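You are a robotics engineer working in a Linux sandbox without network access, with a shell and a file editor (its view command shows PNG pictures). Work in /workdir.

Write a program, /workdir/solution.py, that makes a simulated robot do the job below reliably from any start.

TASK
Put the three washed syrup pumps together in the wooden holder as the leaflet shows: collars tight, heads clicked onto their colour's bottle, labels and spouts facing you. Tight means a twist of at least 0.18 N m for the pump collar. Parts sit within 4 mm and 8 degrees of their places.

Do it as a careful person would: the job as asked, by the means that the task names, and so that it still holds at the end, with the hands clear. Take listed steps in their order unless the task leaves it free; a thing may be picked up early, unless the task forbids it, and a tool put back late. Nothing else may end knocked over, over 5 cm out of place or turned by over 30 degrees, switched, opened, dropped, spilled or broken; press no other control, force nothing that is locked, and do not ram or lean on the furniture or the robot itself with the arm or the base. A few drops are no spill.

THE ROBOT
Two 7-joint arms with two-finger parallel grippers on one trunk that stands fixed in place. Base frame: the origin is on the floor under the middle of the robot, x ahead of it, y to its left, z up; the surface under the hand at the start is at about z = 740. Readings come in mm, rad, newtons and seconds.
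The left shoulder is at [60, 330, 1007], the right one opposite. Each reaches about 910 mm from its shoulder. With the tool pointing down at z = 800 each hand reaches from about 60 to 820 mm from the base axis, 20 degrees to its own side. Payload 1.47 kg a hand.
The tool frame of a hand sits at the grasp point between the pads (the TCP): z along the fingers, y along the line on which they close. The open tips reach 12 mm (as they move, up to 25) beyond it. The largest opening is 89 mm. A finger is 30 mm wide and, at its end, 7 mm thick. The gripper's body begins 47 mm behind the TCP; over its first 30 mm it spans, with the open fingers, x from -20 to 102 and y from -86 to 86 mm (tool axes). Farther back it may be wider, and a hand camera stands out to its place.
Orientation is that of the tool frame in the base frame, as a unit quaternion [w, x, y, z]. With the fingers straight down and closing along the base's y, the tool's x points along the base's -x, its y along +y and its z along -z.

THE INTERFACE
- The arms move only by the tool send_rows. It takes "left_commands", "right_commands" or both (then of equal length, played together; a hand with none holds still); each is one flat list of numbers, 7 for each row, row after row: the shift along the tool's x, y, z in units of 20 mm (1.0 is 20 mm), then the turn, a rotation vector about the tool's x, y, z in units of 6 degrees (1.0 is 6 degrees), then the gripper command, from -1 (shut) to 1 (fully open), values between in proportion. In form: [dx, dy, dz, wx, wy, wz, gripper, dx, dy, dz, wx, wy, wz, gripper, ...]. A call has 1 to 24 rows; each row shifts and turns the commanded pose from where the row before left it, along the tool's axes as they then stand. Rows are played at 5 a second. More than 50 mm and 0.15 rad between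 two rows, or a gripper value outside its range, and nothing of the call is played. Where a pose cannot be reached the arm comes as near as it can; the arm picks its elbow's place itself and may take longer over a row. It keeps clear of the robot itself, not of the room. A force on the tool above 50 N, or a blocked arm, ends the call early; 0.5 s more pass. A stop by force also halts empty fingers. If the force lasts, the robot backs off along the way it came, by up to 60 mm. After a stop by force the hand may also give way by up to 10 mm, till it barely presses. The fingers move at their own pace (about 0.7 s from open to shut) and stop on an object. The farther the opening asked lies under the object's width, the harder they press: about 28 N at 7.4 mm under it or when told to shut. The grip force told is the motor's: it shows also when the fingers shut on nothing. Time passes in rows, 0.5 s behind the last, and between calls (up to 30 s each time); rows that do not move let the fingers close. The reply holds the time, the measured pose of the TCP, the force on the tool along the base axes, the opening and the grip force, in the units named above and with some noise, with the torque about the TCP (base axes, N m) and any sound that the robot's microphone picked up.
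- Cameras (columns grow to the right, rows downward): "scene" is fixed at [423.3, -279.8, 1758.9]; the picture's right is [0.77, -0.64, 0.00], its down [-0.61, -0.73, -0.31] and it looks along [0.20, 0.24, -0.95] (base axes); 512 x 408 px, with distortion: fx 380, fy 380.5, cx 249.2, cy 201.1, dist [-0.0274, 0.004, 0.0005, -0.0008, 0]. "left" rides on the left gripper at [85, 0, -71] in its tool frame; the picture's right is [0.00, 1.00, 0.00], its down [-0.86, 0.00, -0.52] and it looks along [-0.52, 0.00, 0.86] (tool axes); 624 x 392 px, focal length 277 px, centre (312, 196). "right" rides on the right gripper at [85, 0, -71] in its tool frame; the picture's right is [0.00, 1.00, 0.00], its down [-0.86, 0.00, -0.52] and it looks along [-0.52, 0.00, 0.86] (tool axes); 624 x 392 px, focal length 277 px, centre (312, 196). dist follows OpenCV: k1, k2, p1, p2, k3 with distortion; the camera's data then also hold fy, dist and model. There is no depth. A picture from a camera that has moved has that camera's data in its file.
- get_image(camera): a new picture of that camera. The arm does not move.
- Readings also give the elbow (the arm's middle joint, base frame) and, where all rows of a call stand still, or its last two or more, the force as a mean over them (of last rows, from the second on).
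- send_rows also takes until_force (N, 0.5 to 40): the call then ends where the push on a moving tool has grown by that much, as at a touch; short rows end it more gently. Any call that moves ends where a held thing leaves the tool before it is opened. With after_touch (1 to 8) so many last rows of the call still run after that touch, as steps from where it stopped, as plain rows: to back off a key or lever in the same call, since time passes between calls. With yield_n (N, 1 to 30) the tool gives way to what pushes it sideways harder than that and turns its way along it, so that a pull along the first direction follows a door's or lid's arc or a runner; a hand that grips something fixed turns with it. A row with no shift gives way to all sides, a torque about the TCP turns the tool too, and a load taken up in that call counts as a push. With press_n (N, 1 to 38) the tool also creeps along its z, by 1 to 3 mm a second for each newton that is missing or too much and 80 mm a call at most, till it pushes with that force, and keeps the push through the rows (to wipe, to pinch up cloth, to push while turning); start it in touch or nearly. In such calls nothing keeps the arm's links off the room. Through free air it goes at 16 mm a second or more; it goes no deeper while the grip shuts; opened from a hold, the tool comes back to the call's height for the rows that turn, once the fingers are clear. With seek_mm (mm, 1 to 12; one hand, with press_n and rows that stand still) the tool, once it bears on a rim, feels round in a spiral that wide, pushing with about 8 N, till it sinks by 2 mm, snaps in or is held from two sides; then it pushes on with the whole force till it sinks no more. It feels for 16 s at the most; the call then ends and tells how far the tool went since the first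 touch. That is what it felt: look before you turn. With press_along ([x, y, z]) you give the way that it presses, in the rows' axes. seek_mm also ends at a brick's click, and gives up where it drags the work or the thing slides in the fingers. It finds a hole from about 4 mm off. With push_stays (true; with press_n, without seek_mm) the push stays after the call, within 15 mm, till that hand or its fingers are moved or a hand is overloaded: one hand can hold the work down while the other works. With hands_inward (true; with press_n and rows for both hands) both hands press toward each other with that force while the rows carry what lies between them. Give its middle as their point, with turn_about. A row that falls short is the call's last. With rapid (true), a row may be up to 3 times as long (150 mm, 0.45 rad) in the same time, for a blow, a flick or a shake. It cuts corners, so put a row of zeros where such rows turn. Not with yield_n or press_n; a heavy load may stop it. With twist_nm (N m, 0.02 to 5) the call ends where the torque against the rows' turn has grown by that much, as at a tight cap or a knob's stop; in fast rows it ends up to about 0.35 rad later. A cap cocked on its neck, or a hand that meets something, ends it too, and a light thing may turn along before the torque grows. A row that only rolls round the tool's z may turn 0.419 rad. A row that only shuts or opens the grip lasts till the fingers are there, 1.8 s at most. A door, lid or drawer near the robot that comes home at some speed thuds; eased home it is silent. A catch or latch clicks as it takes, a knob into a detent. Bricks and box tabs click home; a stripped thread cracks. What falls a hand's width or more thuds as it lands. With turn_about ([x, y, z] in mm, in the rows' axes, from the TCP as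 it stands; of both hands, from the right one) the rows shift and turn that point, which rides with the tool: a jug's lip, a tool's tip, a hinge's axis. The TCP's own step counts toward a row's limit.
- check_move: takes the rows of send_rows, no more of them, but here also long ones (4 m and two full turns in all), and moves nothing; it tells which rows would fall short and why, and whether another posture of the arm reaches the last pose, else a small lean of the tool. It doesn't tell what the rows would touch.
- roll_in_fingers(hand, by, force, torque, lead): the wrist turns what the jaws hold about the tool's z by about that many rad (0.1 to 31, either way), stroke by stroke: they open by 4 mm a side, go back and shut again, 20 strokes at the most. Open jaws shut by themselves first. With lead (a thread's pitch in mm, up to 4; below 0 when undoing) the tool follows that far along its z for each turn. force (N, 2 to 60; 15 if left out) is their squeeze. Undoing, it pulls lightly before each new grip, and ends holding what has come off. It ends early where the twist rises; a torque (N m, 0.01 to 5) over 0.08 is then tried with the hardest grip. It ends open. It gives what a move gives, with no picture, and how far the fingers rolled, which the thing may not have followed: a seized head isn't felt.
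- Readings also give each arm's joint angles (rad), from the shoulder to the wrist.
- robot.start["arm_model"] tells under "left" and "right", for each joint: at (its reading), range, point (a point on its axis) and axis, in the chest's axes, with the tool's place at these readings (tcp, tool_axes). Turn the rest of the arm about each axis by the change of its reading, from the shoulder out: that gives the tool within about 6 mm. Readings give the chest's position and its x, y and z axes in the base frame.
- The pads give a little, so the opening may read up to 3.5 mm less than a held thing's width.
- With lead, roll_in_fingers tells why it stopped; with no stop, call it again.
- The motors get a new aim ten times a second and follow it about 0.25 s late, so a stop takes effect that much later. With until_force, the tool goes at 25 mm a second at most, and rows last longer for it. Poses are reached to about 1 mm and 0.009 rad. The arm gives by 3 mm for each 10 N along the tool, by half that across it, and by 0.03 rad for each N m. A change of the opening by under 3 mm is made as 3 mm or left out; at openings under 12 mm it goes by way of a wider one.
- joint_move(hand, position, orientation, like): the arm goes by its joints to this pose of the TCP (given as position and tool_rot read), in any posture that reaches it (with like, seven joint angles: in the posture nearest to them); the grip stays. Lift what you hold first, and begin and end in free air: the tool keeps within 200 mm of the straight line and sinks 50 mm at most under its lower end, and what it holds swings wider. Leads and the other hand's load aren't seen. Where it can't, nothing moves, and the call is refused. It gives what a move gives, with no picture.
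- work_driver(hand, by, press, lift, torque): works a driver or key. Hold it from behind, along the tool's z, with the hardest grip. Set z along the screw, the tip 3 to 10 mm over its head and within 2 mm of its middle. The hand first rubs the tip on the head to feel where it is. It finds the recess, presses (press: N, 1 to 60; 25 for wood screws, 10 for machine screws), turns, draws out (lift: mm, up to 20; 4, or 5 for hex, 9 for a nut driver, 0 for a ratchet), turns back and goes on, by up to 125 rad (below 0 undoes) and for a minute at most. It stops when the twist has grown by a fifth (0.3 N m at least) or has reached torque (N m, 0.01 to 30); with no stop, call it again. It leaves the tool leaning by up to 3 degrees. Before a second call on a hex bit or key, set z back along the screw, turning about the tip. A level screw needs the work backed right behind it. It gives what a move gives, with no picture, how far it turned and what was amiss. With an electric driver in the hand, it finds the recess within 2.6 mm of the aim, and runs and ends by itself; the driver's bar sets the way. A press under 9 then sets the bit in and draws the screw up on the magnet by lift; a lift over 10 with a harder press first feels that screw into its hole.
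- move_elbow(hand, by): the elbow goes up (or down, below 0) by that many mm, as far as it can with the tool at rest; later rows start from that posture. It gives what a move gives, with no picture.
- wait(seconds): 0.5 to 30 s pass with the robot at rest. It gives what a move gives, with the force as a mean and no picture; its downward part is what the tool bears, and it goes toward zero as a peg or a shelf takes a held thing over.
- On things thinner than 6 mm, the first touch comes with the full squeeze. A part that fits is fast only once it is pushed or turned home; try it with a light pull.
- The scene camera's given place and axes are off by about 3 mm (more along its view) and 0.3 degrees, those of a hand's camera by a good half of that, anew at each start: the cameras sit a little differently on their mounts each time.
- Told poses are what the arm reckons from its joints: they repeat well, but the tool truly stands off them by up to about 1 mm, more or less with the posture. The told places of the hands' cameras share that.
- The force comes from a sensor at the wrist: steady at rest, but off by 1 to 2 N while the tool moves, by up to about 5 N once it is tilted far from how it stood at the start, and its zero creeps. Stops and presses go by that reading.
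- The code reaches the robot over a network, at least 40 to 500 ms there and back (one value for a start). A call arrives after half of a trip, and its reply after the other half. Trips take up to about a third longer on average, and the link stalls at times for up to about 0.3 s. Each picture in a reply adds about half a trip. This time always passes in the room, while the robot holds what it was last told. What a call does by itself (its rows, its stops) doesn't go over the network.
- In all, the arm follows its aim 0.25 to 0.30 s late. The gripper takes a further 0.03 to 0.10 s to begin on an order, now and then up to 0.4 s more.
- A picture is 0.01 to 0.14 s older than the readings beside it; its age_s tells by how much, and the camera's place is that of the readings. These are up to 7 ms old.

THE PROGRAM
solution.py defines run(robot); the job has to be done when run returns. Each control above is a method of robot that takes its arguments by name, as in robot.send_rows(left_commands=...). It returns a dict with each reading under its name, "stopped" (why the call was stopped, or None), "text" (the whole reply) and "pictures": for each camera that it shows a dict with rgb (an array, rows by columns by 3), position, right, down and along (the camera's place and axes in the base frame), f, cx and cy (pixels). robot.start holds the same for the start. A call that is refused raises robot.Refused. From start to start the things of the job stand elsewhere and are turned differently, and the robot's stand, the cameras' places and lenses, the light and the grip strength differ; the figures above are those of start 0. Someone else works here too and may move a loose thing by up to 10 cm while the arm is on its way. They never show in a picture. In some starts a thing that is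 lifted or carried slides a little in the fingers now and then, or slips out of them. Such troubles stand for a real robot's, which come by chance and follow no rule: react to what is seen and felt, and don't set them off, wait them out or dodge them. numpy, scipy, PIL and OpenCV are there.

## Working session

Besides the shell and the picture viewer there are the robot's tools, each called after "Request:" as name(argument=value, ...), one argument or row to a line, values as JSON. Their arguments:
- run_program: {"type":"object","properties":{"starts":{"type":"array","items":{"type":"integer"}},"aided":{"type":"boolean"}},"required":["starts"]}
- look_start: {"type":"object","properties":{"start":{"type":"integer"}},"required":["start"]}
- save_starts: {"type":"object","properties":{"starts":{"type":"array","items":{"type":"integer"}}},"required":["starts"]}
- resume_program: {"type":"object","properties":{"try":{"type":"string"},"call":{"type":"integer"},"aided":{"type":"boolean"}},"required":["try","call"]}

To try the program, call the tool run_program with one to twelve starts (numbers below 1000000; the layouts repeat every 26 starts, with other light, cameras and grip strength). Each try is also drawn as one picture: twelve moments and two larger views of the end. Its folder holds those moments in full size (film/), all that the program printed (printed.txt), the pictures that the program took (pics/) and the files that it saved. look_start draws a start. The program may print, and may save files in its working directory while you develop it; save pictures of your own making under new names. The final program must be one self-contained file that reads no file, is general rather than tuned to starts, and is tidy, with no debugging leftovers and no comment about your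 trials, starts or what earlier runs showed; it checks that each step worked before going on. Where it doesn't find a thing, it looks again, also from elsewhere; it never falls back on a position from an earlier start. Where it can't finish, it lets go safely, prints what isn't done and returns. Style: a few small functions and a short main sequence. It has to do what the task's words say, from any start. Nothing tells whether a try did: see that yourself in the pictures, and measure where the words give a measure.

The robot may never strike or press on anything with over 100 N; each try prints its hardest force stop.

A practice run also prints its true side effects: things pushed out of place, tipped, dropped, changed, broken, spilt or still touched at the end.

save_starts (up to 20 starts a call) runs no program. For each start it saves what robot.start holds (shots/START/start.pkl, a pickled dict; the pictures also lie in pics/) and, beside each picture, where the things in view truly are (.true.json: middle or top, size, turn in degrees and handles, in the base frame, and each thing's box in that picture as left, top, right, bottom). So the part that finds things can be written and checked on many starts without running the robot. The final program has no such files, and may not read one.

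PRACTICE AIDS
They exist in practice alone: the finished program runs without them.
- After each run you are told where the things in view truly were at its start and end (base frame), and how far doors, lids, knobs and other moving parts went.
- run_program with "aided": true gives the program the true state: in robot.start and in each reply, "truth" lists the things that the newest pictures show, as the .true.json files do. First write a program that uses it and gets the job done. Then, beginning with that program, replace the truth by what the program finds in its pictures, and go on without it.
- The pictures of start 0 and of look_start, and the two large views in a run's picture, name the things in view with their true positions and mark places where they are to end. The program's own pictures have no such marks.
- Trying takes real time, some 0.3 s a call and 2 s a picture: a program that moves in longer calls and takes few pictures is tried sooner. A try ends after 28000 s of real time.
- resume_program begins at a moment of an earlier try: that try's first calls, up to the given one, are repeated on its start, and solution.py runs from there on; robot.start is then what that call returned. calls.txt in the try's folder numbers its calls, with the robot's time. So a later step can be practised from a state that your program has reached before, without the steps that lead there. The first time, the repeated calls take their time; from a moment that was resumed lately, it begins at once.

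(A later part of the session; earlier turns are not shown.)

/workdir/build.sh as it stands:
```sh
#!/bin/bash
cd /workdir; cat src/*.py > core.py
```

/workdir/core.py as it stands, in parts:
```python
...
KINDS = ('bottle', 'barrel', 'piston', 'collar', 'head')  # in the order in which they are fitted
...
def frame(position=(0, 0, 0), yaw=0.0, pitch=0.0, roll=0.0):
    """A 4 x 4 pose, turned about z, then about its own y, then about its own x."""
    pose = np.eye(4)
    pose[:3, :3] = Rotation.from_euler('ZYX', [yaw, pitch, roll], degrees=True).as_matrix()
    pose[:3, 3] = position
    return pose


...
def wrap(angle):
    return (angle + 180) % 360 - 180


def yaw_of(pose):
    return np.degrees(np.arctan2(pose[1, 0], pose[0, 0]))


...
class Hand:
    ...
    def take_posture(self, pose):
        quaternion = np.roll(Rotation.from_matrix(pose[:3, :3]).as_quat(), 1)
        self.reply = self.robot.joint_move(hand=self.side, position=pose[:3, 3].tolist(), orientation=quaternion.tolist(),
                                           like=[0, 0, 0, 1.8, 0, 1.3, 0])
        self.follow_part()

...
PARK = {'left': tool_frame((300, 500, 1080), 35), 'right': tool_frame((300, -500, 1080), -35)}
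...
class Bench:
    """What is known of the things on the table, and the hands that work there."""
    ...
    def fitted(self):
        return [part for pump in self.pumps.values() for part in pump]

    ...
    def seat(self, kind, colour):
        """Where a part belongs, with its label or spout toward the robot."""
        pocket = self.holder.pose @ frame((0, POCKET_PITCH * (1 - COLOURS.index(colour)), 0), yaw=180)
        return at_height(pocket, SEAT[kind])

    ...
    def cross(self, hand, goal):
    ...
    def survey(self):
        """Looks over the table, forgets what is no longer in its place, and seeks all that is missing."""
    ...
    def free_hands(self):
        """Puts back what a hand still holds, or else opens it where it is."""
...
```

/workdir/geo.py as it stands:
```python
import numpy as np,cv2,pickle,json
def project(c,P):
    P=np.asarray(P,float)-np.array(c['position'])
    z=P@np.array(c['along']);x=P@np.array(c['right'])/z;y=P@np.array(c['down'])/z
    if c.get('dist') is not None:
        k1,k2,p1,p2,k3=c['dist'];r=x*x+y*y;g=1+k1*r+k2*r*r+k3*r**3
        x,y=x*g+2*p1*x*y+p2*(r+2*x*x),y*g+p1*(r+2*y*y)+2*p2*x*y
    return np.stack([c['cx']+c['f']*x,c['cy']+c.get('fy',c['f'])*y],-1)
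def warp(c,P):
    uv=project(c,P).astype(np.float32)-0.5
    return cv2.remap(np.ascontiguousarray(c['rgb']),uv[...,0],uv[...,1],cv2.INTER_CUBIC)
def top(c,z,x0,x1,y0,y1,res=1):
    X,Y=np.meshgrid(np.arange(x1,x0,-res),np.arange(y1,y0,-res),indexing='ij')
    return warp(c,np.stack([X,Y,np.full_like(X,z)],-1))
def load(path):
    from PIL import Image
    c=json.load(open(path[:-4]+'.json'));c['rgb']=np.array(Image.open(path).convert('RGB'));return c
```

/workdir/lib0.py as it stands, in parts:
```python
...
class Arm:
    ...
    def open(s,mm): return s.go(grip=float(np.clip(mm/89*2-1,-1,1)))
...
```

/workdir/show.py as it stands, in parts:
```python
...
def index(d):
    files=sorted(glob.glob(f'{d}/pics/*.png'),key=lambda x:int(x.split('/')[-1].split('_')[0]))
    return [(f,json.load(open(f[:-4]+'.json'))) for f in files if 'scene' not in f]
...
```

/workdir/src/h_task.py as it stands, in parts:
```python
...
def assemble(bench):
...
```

```bash
cd /workdir && cat src/g_bench.py
```

```text
# ---------------------------------------------------------------- the table and what stands on it

PARK = {'left': tool_frame((300, 500, 1080), 35), 'right': tool_frame((300, -500, 1080), -35)}
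MEETING = np.array([430, 0, TABLE])  # over this place a part passes from hand to hand
LOOKOUTS = {'left': [(400, 290), (560, 350), (700, 290), (700, 50), (560, 110), (400, 50)],
            'right': [(400, -440), (560, -500), (700, -440), (700, -190), (560, -250), (400, -190)]}
INVENTORY = [(kind, None, 3 if kind in HEIGHT else 1) for kind in ('barrel', 'bottle', 'rack', 'board', 'piston', 'collar')]
INVENTORY += [('head', colour, 1) for colour in COLOURS]


class Bench:
    """What is known of the things on the table, and the hands that work there."""

    def __init__(self, robot):
        self.hands = {side: Hand(robot, side) for side in SHOULDER}
        self.left, self.right = self.hands.values()
        self.things, self.holder, self.last_seen = [], None, {}
        self.pumps = {colour: [] for colour in COLOURS}
        self.shifts, self.earlier = cycle([(-45, 60, 25), (-45, -60, -25)]), []

    def others(self, thing):
        return [other for other in self.things if other is not thing]

    def fitted(self):
        return [part for pump in self.pumps.values() for part in pump]

    def loose(self, *kinds):
        return [thing for thing in self.things if thing.kind in kinds and thing not in self.fitted()]

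    def missing(self):
        return [(kind, colour) for kind, colour, count in INVENTORY
                for _ in range(count - sum(t.kind == kind and colour in (None, t.colour) for t in self.things))]

    def seat(self, kind, colour):
        """Where a part belongs, with its label or spout toward the robot."""
        pocket = self.holder.pose @ frame((0, POCKET_PITCH * (1 - COLOURS.index(colour)), 0), yaw=180)
        return at_height(pocket, SEAT[kind])

    def open_seats(self, kind):
        return {colour: self.seat(kind, colour) for colour, pump in self.pumps.items() if len(pump) == KINDS.index(kind)}

    # ------------------------------------------------------------ getting about

    def travel(self, hand, goal):
        """Brings a hand over a pose, high enough to pass over everything, with the other hand out of its way."""
        for other in self.hands.values():
            if other is not hand and gap(other.pose, PARK[other.side]) > 30:
                self.cross(other, PARK[other.side])
        self.cross(hand, goal)

    def lifted(self, hand, pose):
        """The pose, raised as far as is needed to pass over everything."""
        top = travel_height([thing for thing in self.things if thing not in (self.left.part, self.right.part)])
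        return shifted(pose, UP * max(0, top - hand.lowest(pose)))

    def cross(self, hand, goal):
        start, end = self.lifted(hand, hand.pose), self.lifted(hand, goal)
        hub = SHOULDER[hand.side] + 400 * frame(yaw=outward(hand.side, start[:3, 3] / 2 + end[:3, 3] / 2))[:3, 0]
        direct = min(reach_left(hand.side, pose) for pose in line(hand.side, start, end)) >= -1
        ways = [start] + [shifted(pose, (hub - pose[:3, 3]) * [1, 1, 0]) for pose in (start, end) if not direct] + [end]
        try:
            hand.move(start, *(self.lifted(hand, pose) for a, b in zip(ways, ways[1:]) for pose in line(hand.side, a, b)))
            if not hand.wound_up:
                return
        except Short:
            pass
        hand.play(line(hand.side, hand.pose, shifted(hand.pose, 70 * UP)))
        hand.take_posture(shifted(end, 70 * UP + (hub - end[:3, 3]) * [0.2, 0.2, 0]))
        hand.move(end)

    # ------------------------------------------------------------ looking

    def look_over(self, dx=0, dy=0, yaw=0):
        """Views of the whole table."""
        views = []
        for side, hand in self.hands.items():
            hand.asked = WIDE
            for x, y in LOOKOUTS[side]:
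                self.travel(hand, tool_frame((x + dx, y + dy, 1000), yaw, 31))
                views.append(hand.look())
        return views

    def remember(self):
        """Keeps views of the table as it is, against which a thin part that falls will stand out."""
        thin = [Thing(part.kind, part.pose) for part in self.loose(*TOP_HEAVY)]
        self.earlier = [(view, thin) for view in self.look_over()]

    def calibrate(self, views):
        """Finds the empty holder, and corrects by it both cameras and the views that they took."""
        if not (holder := find('holder', None, views, [])):
            raise Trouble('the holder is not to be seen')
        self.things, close = [holder, Thing('leaflet', holder.pose @ frame((255, 0, 0)))], []
        for yaw in (-100, 0, 90, 170):
            self.travel(self.right, tool_frame(holder.pose[:3, 3], yaw))
            close.append(self.right.look())
        self.right.mount_error = fit(holder, close, [], (2, 3, 0, 0, 0, 0.5), camera_spread=CAMERA_SPREAD)
        left = views[:len(LOOKOUTS['left'])]
        for view in views[len(left):]:
            view.camera = view.camera @ self.right.mount_error
        self.left.mount_error = fit(holder, left, [], np.zeros(6), camera_spread=CAMERA_SPREAD)
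        self.holder = holder
        return close

    def seek(self, views, fallen):
        """Adds the missing things that the views show. Those of the fallen kinds may lie anyhow."""
        for kind, colour in self.missing():
            if kind not in self.last_seen and (thing := find(kind, colour, views, self.things)):
                self.things.append(thing)
            if len(self.loose('barrel')) == 3 and not self.loose('stand') and not self.last_seen:
                self.things.append(stand_under(self.loose('barrel')))
        for kind, colour in self.missing():
            if kind in fallen:
                self.search(kind, colour, views)

    def search(self, kind, colour, views):
        """Seeks a part that may lie anyhow, by a close look wherever the views hint at it."""
        near = self.last_seen.get(kind, self.holder.pose[:3, 3])
        guesses = [find(kind, colour, views, self.things), *toned_places(kind, colour, views, self.things, near)]
        guesses += [Thing(kind, seat, colour) for seat in self.open_seats(kind).values()]
        hints = [match_near(guess, seen, self.things) for guess in filter(None, guesses) if (seen := nearest_views(views, guess.middle, 5))]
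        examined = []
        for _, hint in sorted(hints, key=lambda hint: -hint[0]):
            if len(examined) < 4 and all(np.linalg.norm(hint.middle - other.middle) > 25 and merit < SURE for merit, other in examined):
                examined.append((self.examine(hint, nearest_views(views, hint.middle, 3)), hint))
        merit, part = max(examined, key=lambda match: match[0], default=(0, None))
        if merit > LIKELY:
            self.things.append(part)

    def examine(self, part, views=()):
        """Looks at a part from all round to learn how it lies, and tells the merit of that match."""
        others, views = self.others(part), list(views)
        side, poses = viewpoints(part, others)
        hand = self.hands[side]
        for pose in poses:
            hand.asked = WIDE
            self.travel(hand, pose)
            hand.feel(pose, step=10)
            views.append(hand.look())
        merit, match = match_near(part, views, others, tries=6) if views else (0, part)
        part.pose, part.colour, part.score = match.pose, part.colour if part.kind == 'head' else None, match.score
        settle(part)
        if part.kind == 'bottle':
            read_label(part, views, others)
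        return merit

    def survey(self):
        """Looks over the table, forgets what is no longer in its place, and seeks all that is missing."""
        views = self.look_over()
        for view, earlier in zip(views, self.earlier):
            view.compare(*earlier)
        close = [] if self.holder else self.calibrate(views)
        for thing in self.loose('rack', 'board', *HEIGHT):
            if thing.lost or not self.confirm(thing, nearest_views(views, thing.middle)):
                self.things.remove(thing)
                self.last_seen.update({thing.kind: thing.middle} if thing.kind in HEIGHT else {})
        self.seek(views, self.last_seen)
        if self.missing():
            views += self.look_over(*next(self.shifts))
            self.seek(views, HEIGHT)
        for bottle in self.loose('bottle'):
            read_label(bottle, views + close, self.others(bottle))

    def confirm(self, thing, views, spread=None):
        """Tells whether the views show a thing about where it is thought to be, and corrects its pose by them."""
        seen, upright = Thing(thing.kind, thing.pose, thing.colour), is_upright(thing.pose)
        fit(seen, views, self.others(thing), spread or (SPREAD[thing.kind] if upright else RESTING_SPREAD))
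        if not upright:
            settle(seen)
        if seen.score > CONFIRMED:
            thing.pose = seen.pose
        return seen.score > CONFIRMED

    def see_again(self, thing, views, spread=None):
        if not self.confirm(thing, views, spread):
            thing.lost = True
            raise Trouble(f'the {thing.kind} is not where it was')

    def check_around(self, view):
        for thing in self.loose('bottle', 'collar', 'head'):
            if gap(thing.pose, view.camera) < 300 and has_gone(thing, view, self.others(thing)):
                raise Trouble(f'a {thing.kind} has been moved')

    def see_held(self, hand, view, doubt=1):
        """Corrects the grip by how the held part shows, since it may have slid or swung in the fingers."""
        part, level = hand.part, frame(apply(hand.pose, (0, 0, 12)), tool_angles(hand.pose)[0])
        swing = {'piston': 0.5, 'head': 2.5}.get(part.kind, 1)
        seen = Thing(part.kind, part.pose, part.colour)
        fit(seen, [view], [], (0.5 * doubt, 0.3, 5, 0.3, swing * doubt, 3 if part.kind == 'head' else 0.3), pivot=level)
        if seen.score > FOUND:
            part.pose, hand.grip.offset = seen.pose, np.linalg.inv(seen.pose) @ hand.pose

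    # ------------------------------------------------------------ handling

    def take(self, part, grip):
        """Looks at a part from high up and from close by, and grips it."""
        hand = self.hands[grip.side]
        hand.asked = WIDE
        part.tried.append(grip)
        self.travel(hand, part.pose @ grip.offset)
        far = hand.look()
        self.check_around(far)
        self.see_again(part, [far])
        across = (part.pose @ grip.offset)[:3, 1]
        above = (UP - across * across[2]) * (part.corners[:, 2].max() + 10 - hand.lowest(part.pose @ grip.offset))
        hand.asked = grip.opening
        if hand.pose[2, 3] > shifted(part.pose @ grip.offset, above)[2, 3] + 15:
            hand.move(shifted(part.pose @ grip.offset, above))
            near = hand.look()
            self.see_again(part, [near])
            self.see_again(part, [far, near])
        hand.move(shifted(part.pose @ grip.offset, above), within=0.6)
        part.lost = True
        hand.close_on(part, grip)
        part.lost = False

    def lift(self, hand):
        """Lifts a gripped part, and draws it out from under the barrels' stand if it lies there."""
        hand.rise(30)
        for stand in self.loose('stand') if tilt_of(hand.part.pose) > 50 else []:
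            x, y, z = apply(np.linalg.inv(stand.pose), [hand.pose[:3, 3], *hand.part.corners]).T
            if (np.abs(x) < 90).any() and z[1:].max() < 130 and (by := 35 - np.min(y * np.sign(y[0]))) > 0:
                hand.move(shifted(hand.pose, by * np.sign(y[0]) * stand.pose[:3, 1]))

    def set_down(self, hand, pose):
        part = hand.part
        self.travel(hand, pose @ hand.grip.offset)
        self.see_held(hand, hand.look())
        hand.move(at_height(pose @ hand.grip.offset, hand.pose[2, 3]), within=0.6)
        goal, short = shifted(pose @ hand.grip.offset, UP * -4), np.inf
        while short > 10 and short - 2 > (short := hand.feel(goal, force=4, step=5)):
            pass  # a part that has swung in the fingers gives way till it lies flat
        if short > 20 and pose is not hand.origin:
            raise Trouble(f'something is in the way of the {part.kind}')
        hand.let_go()
        part.pose = at_height(part.pose, pose[2, 3])

    def hand_over(self):
        """The left hand passes a part that it holds by the foot to the right one, which then holds it upright."""
        left, right, part = self.left, self.right, self.left.part
        grip = taking_grip(part.kind, left.grip)
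        meeting = frame(MEETING, 90, tilt_of(left.grip.offset) / 2 - 90) @ frame(yaw=-heading(left.grip.offset))
        meeting = self.lifted(right, meeting @ grip.offset) @ np.linalg.inv(grip.offset)
        self.travel(left, meeting @ left.grip.offset)
        self.see_held(left, left.look(), doubt=3)
        try:
            right.asked = grip.opening
            self.cross(right, part.pose @ grip.offset @ frame(-100 * UP))
            right.move(part.pose @ grip.offset @ frame(-45 * UP), within=0.6)
            right.close_on(part, grip)
            right.origin = frame(free_spots(self.others(part), MEETING)[0], -heading(grip.offset))
            left.let_go()
        finally:
            self.part_hands()
        self.travel(right, tool_frame(MEETING, tool_angles(right.pose)[0]))
        self.see_held(right, right.look(), doubt=3)

    def part_hands(self):
        for hand in self.hands.values():
            if not hand.part:
                hand.open_to(max(hand.asked, hand.reading('opening') + 10))
                hand.move(hand.pose @ frame(-90 * UP))

    def free_hands(self):
        """Puts back what a hand still holds, or else opens it where it is."""
        for hand in self.hands.values():
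            if hand.part:
                self.set_down(hand, hand.origin)
            elif hand.grip and hand.asked < hand.grip.opening:
                hand.let_go()
```

```bash
cd /workdir && cat src/h_task.py; cat dev.py sol_dev.py ev.sh
```

```text
# ---------------------------------------------------------------- the steps of the leaflet

# For each part, the heights of its foot: level with what takes it, far enough in to be let go, and at best.
DEPTHS = {kind: TABLE + np.array(heights) for kind, heights in {
    'bottle': (35.5, 22, 4), 'barrel': (130, 48, 21), 'piston': (139, 124, 112), 'collar': (149, 127, 123.5), 'head': (173, 170.5, 166)}.items()}
FEEL_ROUND = [(0, 0), (0, 0), (1.2, 0), (-1.2, 0), (0, 1.2), (0, -1.2), (1.6, 1.6), (-1.6, -1.6), (1.6, -1.6), (-1.6, 1.6)]
IN_PUMP = {'holder': (1, 1, 0, 0, 0, 0.3), 'bottle': (1, 1, 0.4, 0.3, 0.3, 1), 'barrel': (1.2, 1.2, 0.4, 0.5, 0.5, 0),
           'collar': (1.2, 1.2, 0.4, 0.5, 0.5, 0)}


def top_of(part):
    return apply(part.pose, (0, 0, HEIGHT[part.kind]))


def look_at_seat(bench, pose):
    """A view of a pump from a little behind the pose in which the hand is to work on it."""
    hand, back = bench.right, -frame(yaw=tool_angles(pose)[0])[:3, 0]
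    high = bench.lifted(hand, at_height(pose, TABLE))
    steps = [step for step in (35, 20, 0) if step == 0 or reach_left('right', shifted(high, step * back)) > 3]
    bench.travel(hand, shifted(pose, steps[0] * back))
    return hand.look()


def centred_seat(bench, kind, colour):
    """A part's seat, on the axis of the topmost wide part of its pump."""
    seat, wide = bench.seat(kind, colour), [part for part in bench.pumps[colour][:KINDS.index(kind)] if part.kind != 'piston']
    return shifted(seat, (top_of(wide[-1]) - seat[:3, 3]) * [1, 1, 0]) if wide else seat


def insert(bench, colour):
    """Brings the held part over its seat and feels it in."""
    hand, part, kind = bench.right, bench.right.part, bench.right.part.kind
    base = [thing for thing in [bench.holder, *bench.pumps[colour]] if thing.kind != 'piston'][-1]
    entry, inside, deepest = DEPTHS[kind]
    turn = frame(yaw=Site(Thing(kind, bench.seat(kind, colour)), bench.others(part)).best_turn(hand.grip)[1])
    for attempt, offset in enumerate(FEEL_ROUND):
        if attempt < 2:
            view = look_at_seat(bench, bench.seat(kind, colour) @ turn @ hand.grip.offset)
            bench.see_held(hand, view)
            bench.see_again(base, [view], IN_PUMP[base.kind])
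        over = shifted(centred_seat(bench, kind, colour) @ turn, (*offset, 0))
        if attempt < 2:
            bench.travel(hand, over @ hand.grip.offset)
        hand.move(at_height(over, entry + (30 if kind == 'collar' else 12)) @ hand.grip.offset, within=0.4)
        if hand.feel(at_height(over, entry - 4) @ hand.grip.offset, step=4) < 2 or kind == 'head':
            hand.feel(at_height(over, deepest) @ hand.grip.offset, force=7 if kind == 'head' else 3, step=3)
        if part.pose[2, 3] < inside:
            return
        hand.rise(entry + 8 - part.pose[2, 3])
    raise Trouble(f'the {kind} would not go in')


def tighten(bench, colour):
    """Screws the collar down to the torque. If that comes too soon, the collar is cocked, and it is undone again."""
    hand, axis, rolled = bench.right, centred_seat(bench, 'collar', colour)[:2, 3], 0
    hand.move(tool_frame((*axis, TABLE + 152), tool_angles(hand.pose)[0]), within=0.4)
    for _ in range(3):
        rolled += hand.roll(25, torque=0.27, lead=2.7)
        if 'rose to the torque' in hand.reply['text']:
            if rolled > 12:
                return
            break
    hand.roll(-min(rolled + 2, 25), torque=0.5, lead=-2.7)
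    hand.let_go()
    raise Trouble('the collar does not screw on')


def click_on(bench):
    hand = bench.right
    for _ in range(24):
        hand.play([shifted(hand.pose, UP * -2)])
        push = hand.reading('wrist_force')[2]
        if 'snap' in hand.reply['text']:
            return hand.rise(0.3 * push)
        if push > 44 or hand.part.pose[2, 3] < SEAT['head'] - 5:
            break
    raise Trouble('the head does not click')


def inspect(bench, part, colour):
    """Checks that a part shows in its seat, from another side too if need be."""
    seat, hand = centred_seat(bench, part.kind, colour), bench.right
    ahead = outward('right', seat[:3, 3])
    part.pose = seat @ frame(yaw=yaw_of(part.pose) - yaw_of(seat))
    for pose in (hand.pose, tool_frame(seat[:3, 3], ahead + 60), tool_frame(seat[:3, 3], ahead - 60)):
        seen = Thing(part.kind, part.pose, part.colour)
        fit(seen, [look_at_seat(bench, pose)], bench.others(part), (0.8, 0.8, 3, 0.7, 0.7, 8 if part.kind == 'head' else 3))
        if seen.score > CONFIRMED and abs(seen.pose[2, 3] - seat[2, 3]) < 5:
            part.pose = at_height(seen.pose, seat[2, 3])
            return
    part.lost = True
    raise Trouble(f'the {part.kind} does not sit in its place')


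def straighten(bench, colour):
    """Turns a pump's head till its spout faces the robot."""
    head, seat, hand = bench.pumps[colour][-1], bench.seat('head', colour), bench.right
    for _ in range(3):
        error = wrap(yaw_of(seat) - yaw_of(head.pose))
        if abs(error) < 3.5 or not (grip := fitting_grip(head, seat, bench.others(head))):
            break
        bench.take(head, grip)
        hand.part = None
        head.pose = head.pose @ frame(yaw=yaw_of(seat) - yaw_of(head.pose))
        hand.move(head.pose @ grip.offset)
        hand.let_go()
        inspect(bench, head, colour)
    if abs(wrap(yaw_of(seat) - yaw_of(head.pose))) > 6:
        raise Trouble(f'the {colour} spout does not face the front')


def find_label(bench, bottle):
    """Looks at a bottle's faces in turn, as far as the right hand reaches them."""
    for yaw in yaw_of(bottle.pose) + np.arange(0, 360, 90):
        poses = [tool_frame((*bottle.pose[:2, 3], travel_height(bench.things) + 25), yaw + turn) for turn in (0, -20, 20)]
        if bottle.colour is None and (poses := [pose for pose in poses if reach_left('right', pose) > 0]):
            bench.right.asked = WIDE
            bench.travel(bench.right, poses[0])
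            views = [bench.right.look()]
            bench.see_again(bottle, views)
            read_label(bottle, views, bench.others(bottle))


def before_fitting(bench, part):
    """The other things as they will stand when a part's turn comes."""
    step = KINDS.index(part.kind)
    coming = [Thing(kind, bench.seat(kind, colour)) for colour, pump in bench.pumps.items()
              for kind in KINDS[len(pump):step + (part.kind == 'head' and colour != part.colour)]]
    return [thing for thing in bench.others(part) if thing not in bench.loose(*KINDS[:step])] + coming


def relay(bench, part, seat):
    """Takes a part one step nearer to being fitted: to a free spot, and from hand to hand if it has fallen over."""
    others, later, fallen = bench.others(part), before_fitting(bench, part), not is_upright(part.pose)
    grip, pose = plan_relay(part, seat, others, later)
    hand = bench.hands[grip.side]
    bench.take(part, grip)
    bench.lift(hand)
    if pose is None:
        bench.hand_over()
        if part.kind in TOP_HEAVY:
            return
        hand = bench.right
        pose = plan_standing(part, hand.grip, seat, others, later)[1]
    bench.set_down(hand, hand.origin if pose is None else pose)
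    part.tried.clear()
    if fallen and bench.examine(part) < LIKELY:
        part.lost = True
        raise Trouble(f'the {part.kind} is not where it was put')


def ease_of(part, others):
    """The cost of the best grip on a part. A fallen one may be in the way, and so ranks first."""
    site = Site(part, others)
    if is_upright(part.pose):
        return min((grip.cost for grip in site.carrying_grips()), default=np.inf)
    return min((grip.cost - 100 for grip in site.carrying_grips() + site.shifting_grips()), default=np.inf)


def clear_the_way(bench):
    """Carries off the small parts that the growing pumps would hem in."""
    for part in bench.loose('collar', 'head'):
        if distances(part.pose[None, :3, 3], blocks_of([bench.holder])).min() < 220:
            if ease_of(part, bench.others(part)) + 15 < ease_of(part, before_fitting(bench, part)):
                relay(bench, part, bench.seat(part.kind, part.colour or 'red'))


def pick_up(bench, part):
    """Gets a part into the right hand, ready to be fitted, and tells the colour of the pump that it is for."""
    for _ in range(6):
        if part.kind == 'bottle' and is_upright(part.pose):
            find_label(bench, part)
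        colour = part.colour or next(iter(bench.open_seats(part.kind)))
        seat = bench.seat(part.kind, colour)
        grip = fitting_grip(part, seat, bench.others(part))
        if grip and (part.colour or part.kind != 'bottle') and (grip.cost < HANDY or part.kind in TOP_HEAVY):
            bench.take(part, grip)
            bench.right.rise(30)
        else:
            relay(bench, part, seat)
        if bench.right.part:
            return colour
    raise Trouble(f'the {part.kind} does not come to hand')


def mount(bench, part):
    for colour, seat in bench.open_seats(part.kind).items():
        if part.kind in TOP_HEAVY and np.linalg.norm(part.middle - Thing(part.kind, seat).middle) < 6:
            return bench.pumps[colour].append(part)  # it has dropped into its seat
    colour = pick_up(bench, part)
    insert(bench, colour)
    if part.kind == 'head':
        click_on(bench)
    bench.right.let_go()
    if part.kind == 'collar':
        tighten(bench, colour)
    if part.kind in ('collar', 'head'):  # it is fast now, whatever the pictures say
        bench.pumps[colour].append(part)
    inspect(bench, part, colour)
    if part not in bench.fitted():
        bench.pumps[colour].append(part)


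def assemble(bench):
    while (step := min(len(pump) for pump in bench.pumps.values())) < len(KINDS):
        kind = KINDS[step]
        if kind == 'bottle':
            clear_the_way(bench)
        if kind == 'barrel' and not bench.earlier:
            bench.remember()
        if not bench.loose(kind):
            raise Trouble(f'a {kind} is not to be seen')
        mount(bench, min(bench.loose(kind), key=lambda part: ease_of(part, bench.others(part))))
    for colour in COLOURS:
        straighten(bench, colour)


def leave(bench):
    bench.free_hands()
    for hand in bench.hands.values():
        bench.cross(hand, PARK[hand.side])


def run(robot):
    bench = Bench(robot)
    for hand in bench.hands.values():
        hand.take_posture(PARK[hand.side])
    setbacks = []
    while setbacks.count(len(bench.fitted())) < 7:
        try:
            bench.free_hands()
            bench.survey()
            assemble(bench)
            break
        except (Trouble, robot.Refused) as trouble:
            print(f'Setback: {trouble}.')
            setbacks.append(len(bench.fitted()))
    leave(bench)
    for colour, pump in bench.pumps.items():
        if len(pump) < len(KINDS):
            print(f'Not done: the {colour} pump lacks its {", ".join(KINDS[len(pump):])}.')
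"""Development wrapper: logs what core does."""
import sys,os,time,pickle,traceback,re
sys.path.insert(0,'/workdir')
import numpy as np,core
np.set_printoptions(precision=1,suppress=True,linewidth=200)
def install(robot):
    log=open('log.txt','w');state={'n':0,'clock':0,'k':0}
    def say(*a): print(f"[{state['n']} {state['clock']:.0f}s]",*a,file=log,flush=True)
    class R:
        start=robot.start;Refused=robot.Refused
        def __getattr__(s,name):
            f=getattr(robot,name)
            def call(**kw):
                r=f(**kw);state['n']+=1;state['clock']=r.get('clock',state['clock'])
                extra=[l for l in r['text'].split('\n') if l and not re.match(r'(left|right)[_ ](mean|position|tool_rot|wrist_force|torque|opening|gripper_force|joint|elbow)|chest|clock',l)]
                extra=[e for e in extra if not re.match('(left|right)_mean|send_rows|stops so far',e) and e.strip()]
                if name!='get_image' and (extra or r.get('stopped')): say('   !',str(r.get('stopped'))[:60] if 'changed by as much' not in str(r.get('stopped')) else 'touch',' | '.join(e[:160] for e in extra if not e.startswith('stopped')))
                return r
            return call
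    def short(x):
        if isinstance(x,core.Thing): return f'{x.kind}:{x.colour}@{x.pose[:3,3]}'
        if isinstance(x,core.Grip): return f'grip({x.side},w{x.width},o{x.opening},c{x.cost:.0f})'
        if isinstance(x,core.Hand): return x.side
        if isinstance(x,np.ndarray): return str(x[:3,3]) if x.shape==(4,4) else str(x)
        if isinstance(x,(str,int,float)): return str(x)
        return ''
    def trace(owner,name):
        f=getattr(owner,name,None)
        if f is None: return
        def g(*a,**k):
            say(name,*filter(None,map(short,a)))
            try: return f(*a,**k)
            except core.Trouble as e:
                if not getattr(e,'told',0): say('TROUBLE',e);e.told=1
                raise
        setattr(owner,name,g)
    for n in ('mount','relay','insert','tighten','click_on','inspect','straighten'): trace(core,n)
    for n in ('take','set_down','survey','hand_over'): trace(core.Bench,n)
    match0=core.match_near
    def match_near(guess,views,known,**k):
        m,t=match0(guess,views,known,**k);close=sys._getframe(1).f_code.co_name=='examine'
        if close:
            state['k']+=1;say(f'  examine#{state["k"]}',t.kind,'guess',guess.middle,'->',t.middle,f'merit {m:.2f} edge {t.score:.2f} tilt {core.tilt_of(t.pose):.0f} views {len(views)}')
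            pickle.dump(dict(caller='examine',kind=t.kind,colour=t.colour,before=guess.pose,after=t.pose,score=t.score,spread=None,pivot=None,others=[(o.kind,o.pose) for o in known],views=[(v.n,v.side,v.camera,v.tool,v.opening) for v in views]),open(f'fit{state["k"]:03d}.pkl','wb'))
        else: state.setdefault('hints',[]).append(f'{m:.2f}@{t.middle.round()}')
        return m,t
    core.match_near=match_near
    search0=core.Bench.search
    def search(b,kind,colour,views):
        say('search',kind,colour);state['hints']=[]
        pickle.dump((kind,colour,b.things,b.last_seen,[(v.n,v.side,v.camera,v.tool,v.opening) for v in views],[((v.n,v.side,v.camera,v.tool,v.opening),g) for v,g in b.earlier]),open(f'search{state["n"]}.pkl','wb'))
        search0(b,kind,colour,views);say('  hints',' '.join(sorted(state['hints'])[::-1][:5]))
    core.Bench.search=search
    post0=core.Hand.take_posture
    def take_posture(h,pose):
        post0(h,pose);say('  posture',h.side,pose[:3,3],np.array(h.reading('joint angles')))
    core.Hand.take_posture=take_posture
    rng=np.random.default_rng(int(robot.start['pictures']['scene']['rgb'].astype(int).sum())%100000) if robot.start.get('pictures',{}).get('scene') else np.random.default_rng(1)
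    import json;todo=json.load(open('/workdir/inject.json'))
    stop=[k[1:] for k in todo if k[0]=='!']
    if stop:
        mount1=core.mount
        def stopping(b,p):
            if p.kind==stop[0]: raise SystemError('stop')
            mount1(b,p)
        core.mount=stopping
    rise0=core.Hand.rise
    def rise(h,by):
        rise0(h,by);state['lifted']=by==30 and h.part and h.part.kind in todo and core.is_upright(h.part.pose) and rng.random()<0.6
    core.Hand.rise=rise
    def keep(bench):
        pickle.dump((bench.things,bench.holder,bench.pumps,{s:h.mount_error for s,h in bench.hands.items()},{s:h.asked for s,h in bench.hands.items()},bench.last_seen,[((v.n,v.side,v.camera,v.tool,v.opening),g) for v,g in bench.earlier]),open(f'state{state["n"]}.pkl','wb'))
    mount0=core.mount;survey00=core.Bench.survey
    def mount(bench,part): keep(bench);mount0(bench,part)
    def survey(bench): keep(bench);survey00(bench)
    core.mount=mount;core.Bench.survey=survey
    find0=core.find
    def find(kind,*a):
        t=find0(kind,*a);say('  find',kind,*([short(t),f'{t.score:.2f} tilt {core.tilt_of(t.pose):.0f} yaw {core.yaw_of(t.pose):.0f}'] if t else ['NONE']));return t
    core.find=find
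    fit0=core.fit
    def fit(thing,views,others,spread,pivot=None,**k):
        p0=thing.pose.copy();r=fit0(thing,views,others,spread,pivot,**k);caller=sys._getframe(1).f_code.co_name
        if caller=='confirm': caller=sys._getframe(2).f_code.co_name;caller=sys._getframe(3).f_code.co_name if caller=='see_again' else caller
        if caller not in('find','match_near'):
            B=np.eye(3) if pivot is None else pivot[:3,:3];c=(0,0,core.HEIGHT.get(thing.kind,0))
            d=B.T@(core.apply(thing.pose,c)-core.apply(p0,c));rv=B.T@core.Rotation.from_matrix(thing.pose[:3,:3]@p0[:3,:3].T).as_rotvec(degrees=True)
            state['k']+=1
            say(f'  fit#{state["k"]} {caller} {thing.kind} {thing.score:.2f} top',core.apply(thing.pose,c),'d',d,'r',rv,f'tilt {core.tilt_of(thing.pose):.1f} yaw {core.yaw_of(thing.pose):.0f}',*(['cam',r[:3,3]] if k else []))
            pickle.dump(dict(caller=caller,kind=thing.kind,colour=thing.colour,before=p0,after=thing.pose,score=thing.score,spread=spread,pivot=pivot,others=[(o.kind,o.pose) for o in others],views=[(v.n,v.side,v.camera,v.tool,v.opening) for v in views]),open(f'fit{state["k"]:03d}.pkl','wb'))
        return r
    core.fit=fit
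    look0=core.Hand.look
    def look(h):
        v=look0(h);v.n=state['n'];v.side=h.side;v.opening=h.reading('opening');return v
    core.Hand.look=look
    feel0=core.Hand.feel
    def feel(h,pose,*a,**k):
        r=feel0(h,pose,*a,**k);say('  feel',pose[:3,3],'err',h.pose[:3,3]-pose[:3,3],'F',np.array(h.reading('wrist_force')),'op',h.reading('opening'),core.tool_angles(h.pose).round());return r
    core.Hand.feel=feel
    open0=core.Hand.open_to
    def open_to(h,o):
        open0(h,o);say('  open',round(o,1),'->',h.reading('opening'),h.pose[:3,3],'F',np.array(h.reading('wrist_force')))
    core.Hand.open_to=open_to
    play0=core.Hand.play
    def play(h,poses,**k):
        if state.get('lifted') and h.part and len(poses)>3:
            state['lifted']=False;todo.remove(h.part.kind);n=min(len(poses)-2,int(rng.choice([2,3,3,4,5,6,8,11])));part=h.part
            steps=[np.linalg.inv(a)@c for a,c in zip([h.pose]+poses,poses[:n+2])]
            rows=[[*s[:3,3]/20,*core.Rotation.from_matrix(s[:3,:3]).as_rotvec(degrees=True)/6,-1 if j<n else 2*(h.grip.width+8)/89-1] for j,s in enumerate(steps)]
            h.robot.send_rows(**{h.side+'_commands':np.ravel(rows).tolist()});say('INJECT drop',part.kind,'row',n)
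            h.reply=h.robot.send_rows(**{h.side+'_commands':[0,0,0,0,0,0,-1]});h.follow_part()
        r=play0(h,poses,**k)
        if abs(h.reading('joint angles')[4])>2: say('  wound',h.side,np.array(h.reading('joint angles')))
        if sys._getframe(1).f_code.co_name=='click_on': say('  press',h.pose[:3,3],'F',np.array(h.reading('wrist_force')))
        return r
    core.Hand.play=play
    return R(),say
def resume(robot,path,then=None,resurvey=False):
    r,say=install(robot);init0=core.Bench.__init__;survey0=core.Bench.survey;posture0=core.Hand.take_posture
    def init(b,robot):
        init0(b,robot);b.things,b.holder,b.pumps,errors,asked,b.last_seen,earlier=pickle.load(open('/workdir/runs/'+path,'rb'))
        import show
        b.earlier=list(zip(show.views_of('/workdir/runs/'+path.split('/')[0],[e[0] for e in earlier]),[e[1] for e in earlier]))
        for (v,_),e in zip(b.earlier,earlier): v.n,v.side,_,_,v.opening=e[0]
        for s,h in b.hands.items(): h.mount_error,h.asked=errors[s],asked[s]
    def survey(b):
        core.Bench.survey=survey0;core.Hand.take_posture=posture0
        if resurvey: survey0(b)
    core.Bench.__init__=init;core.Bench.survey=survey;core.Hand.take_posture=lambda *a:0
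    try:
        if then: b=core.Bench(r);survey(b);then(b,say)
        else: core.run(r)
    except Exception as e:
        say(traceback.format_exc());print('EXC',repr(e))
def run(robot):
    r,say=install(robot);t0=time.time()
    try: core.run(r)
    except SystemError: pass
    except Exception as e:
        say(traceback.format_exc());print('EXC',repr(e))
    say('END real',round(time.time()-t0))
import sys
sys.path.insert(0,'/workdir')
from dev import run
#!/bin/bash
# ev.sh RUN : the events from each trouble till the next mount that went well
for d in /workdir/runs/$1*; do echo "== ${d##*/}"; grep -E 'INJECT|TROUBLE|s\] (mount|relay|take|set_down|hand_over|search|insert|inspect)|examine#|Traceback|Error|  wound|  posture' $d/log.txt | awk '/INJECT|TROUBLE|Traceback/{f=1} /s\] inspect/{if(f)print "   ok";f=0} f&&!/s\] (mount|relay|insert)/' | sed -E 's/^\[([0-9]+) [0-9]+s\] +/\1 /;s/guess \[[^]]*\] -> //;s/\.[0-9]([] ])/\1/g;s/ +/ /g;s/:None//;s/ views .//' | cut -c1-${2:-110} | head -${3:-60}; done
```

```bash
cd /workdir && python - <<'E'
p='src/h_task.py';s=open(p).read()
i=s.index('def leave(bench):')
s=s[:i]+'''def do_job(bench):
    if not bench.holder:
        for hand in bench.hands.values():
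            hand.take_posture(PARK[hand.side])
    bench.free_hands()
    bench.survey()
    assemble(bench)


def leave(bench):
    bench.free_hands()
    for hand in bench.hands.values():
        bench.cross(hand, PARK[hand.side])


def persist(task, bench, refusal, tries):
    """Begins a task anew after each setback, till there have been so many with no further part fitted."""
    setbacks = []
    while setbacks.count(len(bench.fitted())) < tries:
        try:
            return task(bench)
        except (Trouble, refusal) as trouble:
            print(f'Setback: {trouble}.')
            setbacks.append(len(bench.fitted()))


def report(bench):
    for colour, pump in bench.pumps.items():
        if len(pump) < len(KINDS):
            print(f'Not done: the {colour} pump lacks its {", ".join(KINDS[len(pump):])}.')
        elif abs(spout_error(bench, colour)) > 6:
            print(f'Not done: the {colour} spout does not face the front.')


def run(robot):
    bench = Bench(robot)
    persist(do_job, bench, robot.Refused, tries=7)
    persist(leave, bench, robot.Refused, tries=3)
    report(bench)
'''
s=s.replace('''def straighten(bench, colour):''','''def spout_error(bench, colour):
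    return wrap(yaw_of(bench.seat('head', colour)) - yaw_of(bench.pumps[colour][-1].pose))


def straighten(bench, colour):''')
s=s.replace('''        error = wrap(yaw_of(seat) - yaw_of(head.pose))
        if abs(error) < 3.5 or''','''        if abs(spout_error(bench, colour)) < 3.5 or''')
s=s.replace("head.pose = head.pose @ frame(yaw=yaw_of(seat) - yaw_of(head.pose))","head.pose = head.pose @ frame(yaw=spout_error(bench, colour))")
s=s.replace("if abs(wrap(yaw_of(seat) - yaw_of(head.pose))) > 6:","if abs(spout_error(bench, colour)) > 6:")
open(p,'w').write(s)
E
./build.sh; cat t_ex.py show.py; ls runs | tail -30
```

```text
"""t_ex.py RUN searchN k...: replays examines."""
from show import *
np.set_printoptions(precision=1,suppress=True)
d=rundir(sys.argv[1]);kind,colour,things,last,rows,earlier=pickle.load(open(f'{d}/search{sys.argv[2]}.pkl','rb'));S=views_of(d,rows)
for v,e,(_,g) in zip(S,views_of(d,[e[0] for e in earlier]),earlier): v.compare(e,g)
ims=[]
for k in sys.argv[3:]:
    f,V,O=load(d,int(k));g=Thing(kind,f['before'],colour);V=nearest_views(S,g.middle,3)+[v for v,r in zip(V,f['views']) if r[0]>int(sys.argv[2])]
    m,t=match_near(g,V,O,tries=6);print(k,t.middle,f'merit {m:.2f} edge {t.score:.2f} tilt {tilt_of(t.pose):.1f}')
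    u=Thing(kind,t.pose@frame(UP*HEIGHT[kind],roll=180));fit(u,V,O,RESTING_SPREAD);fit(u,V,O,RESTING_SPREAD);print('   flipped',round(u.score,2))
    ims+=[overlay(v,t,O) or Image.new('RGB',(300,300)) for v in V[-4:]]
montage.montage(ims,'/workdir/v/a.png',4)
import sys,glob,pickle
from ds import *
from core import *
import montage
import json,functools
@functools.cache
def index(d):
    files=sorted(glob.glob(f'{d}/pics/*.png'),key=lambda x:int(x.split('/')[-1].split('_')[0]))
    return [(f,json.load(open(f[:-4]+'.json'))) for f in files if 'scene' not in f]
def views_of(d,rows):
    V=[];I=index(d);calls=[l.split() for l in open(f'{d}/calls.txt') if l[0].isdigit()];last=int(open(f'{d}/log.txt').read().strip().split('\n[')[-1].split()[0])
    for n,side,cam,tool,op in rows:
        guess=len(I)-1-sum('get_image' in l for l in calls[len(calls)-last+n:]);want=apply(tool,(84.6,0,-70.6))
        k=min(range(len(I)),key=lambda k:np.linalg.norm(np.array(I[k][1]['position'])-want)+50*np.linalg.norm(np.array(I[k][1]['right'])-tool[:3,1])+0.5*abs(k-guess))
        v=View(geo.load(I[k][0]),tool,op,np.eye(4));v.camera=cam;V.append(v)
    return V
def rundir(run): return sorted(glob.glob(f'/workdir/runs/{run}*'))[-1] if '/' not in run else run
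def load(run,k):
    d=rundir(run);f=pickle.load(open(f'{d}/fit{k:03d}.pkl','rb'))
    return f,views_of(d,f['views']),[Thing(k,p) for k,p in f['others']]
if __name__=='__main__':
    ims=[]
    for a in sys.argv[1:]:
        if '_' in a: run=a;continue
        f,V,O=load(run,int(a.rstrip('brwa')));t=Thing(f['kind'],f['before' if 'b' in a else 'after'],None,f['score'])
        if 'r' in a: t.pose=f['before'];fit(t,V,O,f['spread'],f['pivot'])
        for v in (V[-4:] if 'a' in a else V[-1:]): ims.append(overlay(v,t,O,**(dict(size=300,zoom=1) if 'w' in a else {})) or Image.new('RGB',(300,300)))
    montage.montage(ims,'/workdir/v/a.png',min(4,len(ims)))
021_start0
022_start312
022_start313
022_start314
022_start315
022_start316
022_start317
022_start318
022_start319
022_start320
022_start321
022_start322
022_start323
023_start0
023_start1
023_start11
023_start2
023_start3
023_start5
023_start7
023_start9
024_start0
025_start316
025_start318
025_start320
025_start323
026_start0
026_start1
026_start2
026_start3
```

```bash
cd /workdir && export OMP_NUM_THREADS=1 OPENBLAS_NUM_THREADS=1 && time python t_ex.py 026_start0 399 92 && cp v/a.png v/a1.png && python t_ex.py 026_start0 571 126; cat ds.py
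```

```text
92 [ 349.2 -318.1  746.7] merit 0.44 edge 0.52 tilt 87.7
   flipped 0.35
126 [ 350.9 -311.4  746.9] merit 0.39 edge 0.45 tilt 93.2
   flipped 0.33
import glob,json,numpy as np
import geo
def pics(run,cams=('left','right')):
    out=[]
    for f in sorted(glob.glob(f'/workdir/runs/{run}/pics/*.png')):
        n,cam=f.split('/')[-1][:-4].split('_')
        if cam in cams and n!='000':
            c=geo.load(f);c['cam']=cam;c['n']=int(n);out.append(c)
    return out
RUNS=[r.split('/')[-1] for r in sorted(glob.glob('/workdir/runs/01[34]_*'))]
import core
M=np.eye(4);M[:3]=np.array([[0,1,0],[-.8555,0,-.5178],[-.5178,0,.8555],[84.6,0,-70.6]]).T
def view(c,o=89,err=np.eye(4)):
    cam=np.eye(4);cam[:3]=np.column_stack([c[n] for n in('right','down','along','position')])
    v=core.View(c,cam@np.linalg.inv(M),o,err);v.pic=c;return v
import cv2
from PIL import Image
def overlay(v,t,others=(),size=None,zoom=4,gain=1.3):
    P,_,_=core.visible_edges(t,v,core.bodies_of(others))
    if len(P)==0: return None
    uv=v.project(P);c=(uv.min(0)+uv.max(0))/2;h=(size or np.ptp(uv,axis=0).max()*1.25+10)/2
    z=zoom if size else 300/(2*h)
    A=np.array([[z,0,-(c[0]-h)*z],[0,z,-(c[1]-h)*z]]);n=int(round(2*h*z))
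    im=cv2.warpAffine(np.clip(v.rgb,0,None)**0.7*110*gain,A,(n,n),flags=cv2.INTER_CUBIC);im=np.clip(im,0,255).astype(np.uint8)
    for p in uv: cv2.circle(im,tuple(np.int32(np.round((A@[*p,1])*8))),7,(0,255,255),-1,cv2.LINE_AA,3)
    cv2.putText(im,f'{t.kind} {t.score:.2f}',(3,12),0,0.45,(255,0,255),1)
    return Image.fromarray(im)
real	0m14.549s
user	0m14.347s
sys	0m0.131s
```

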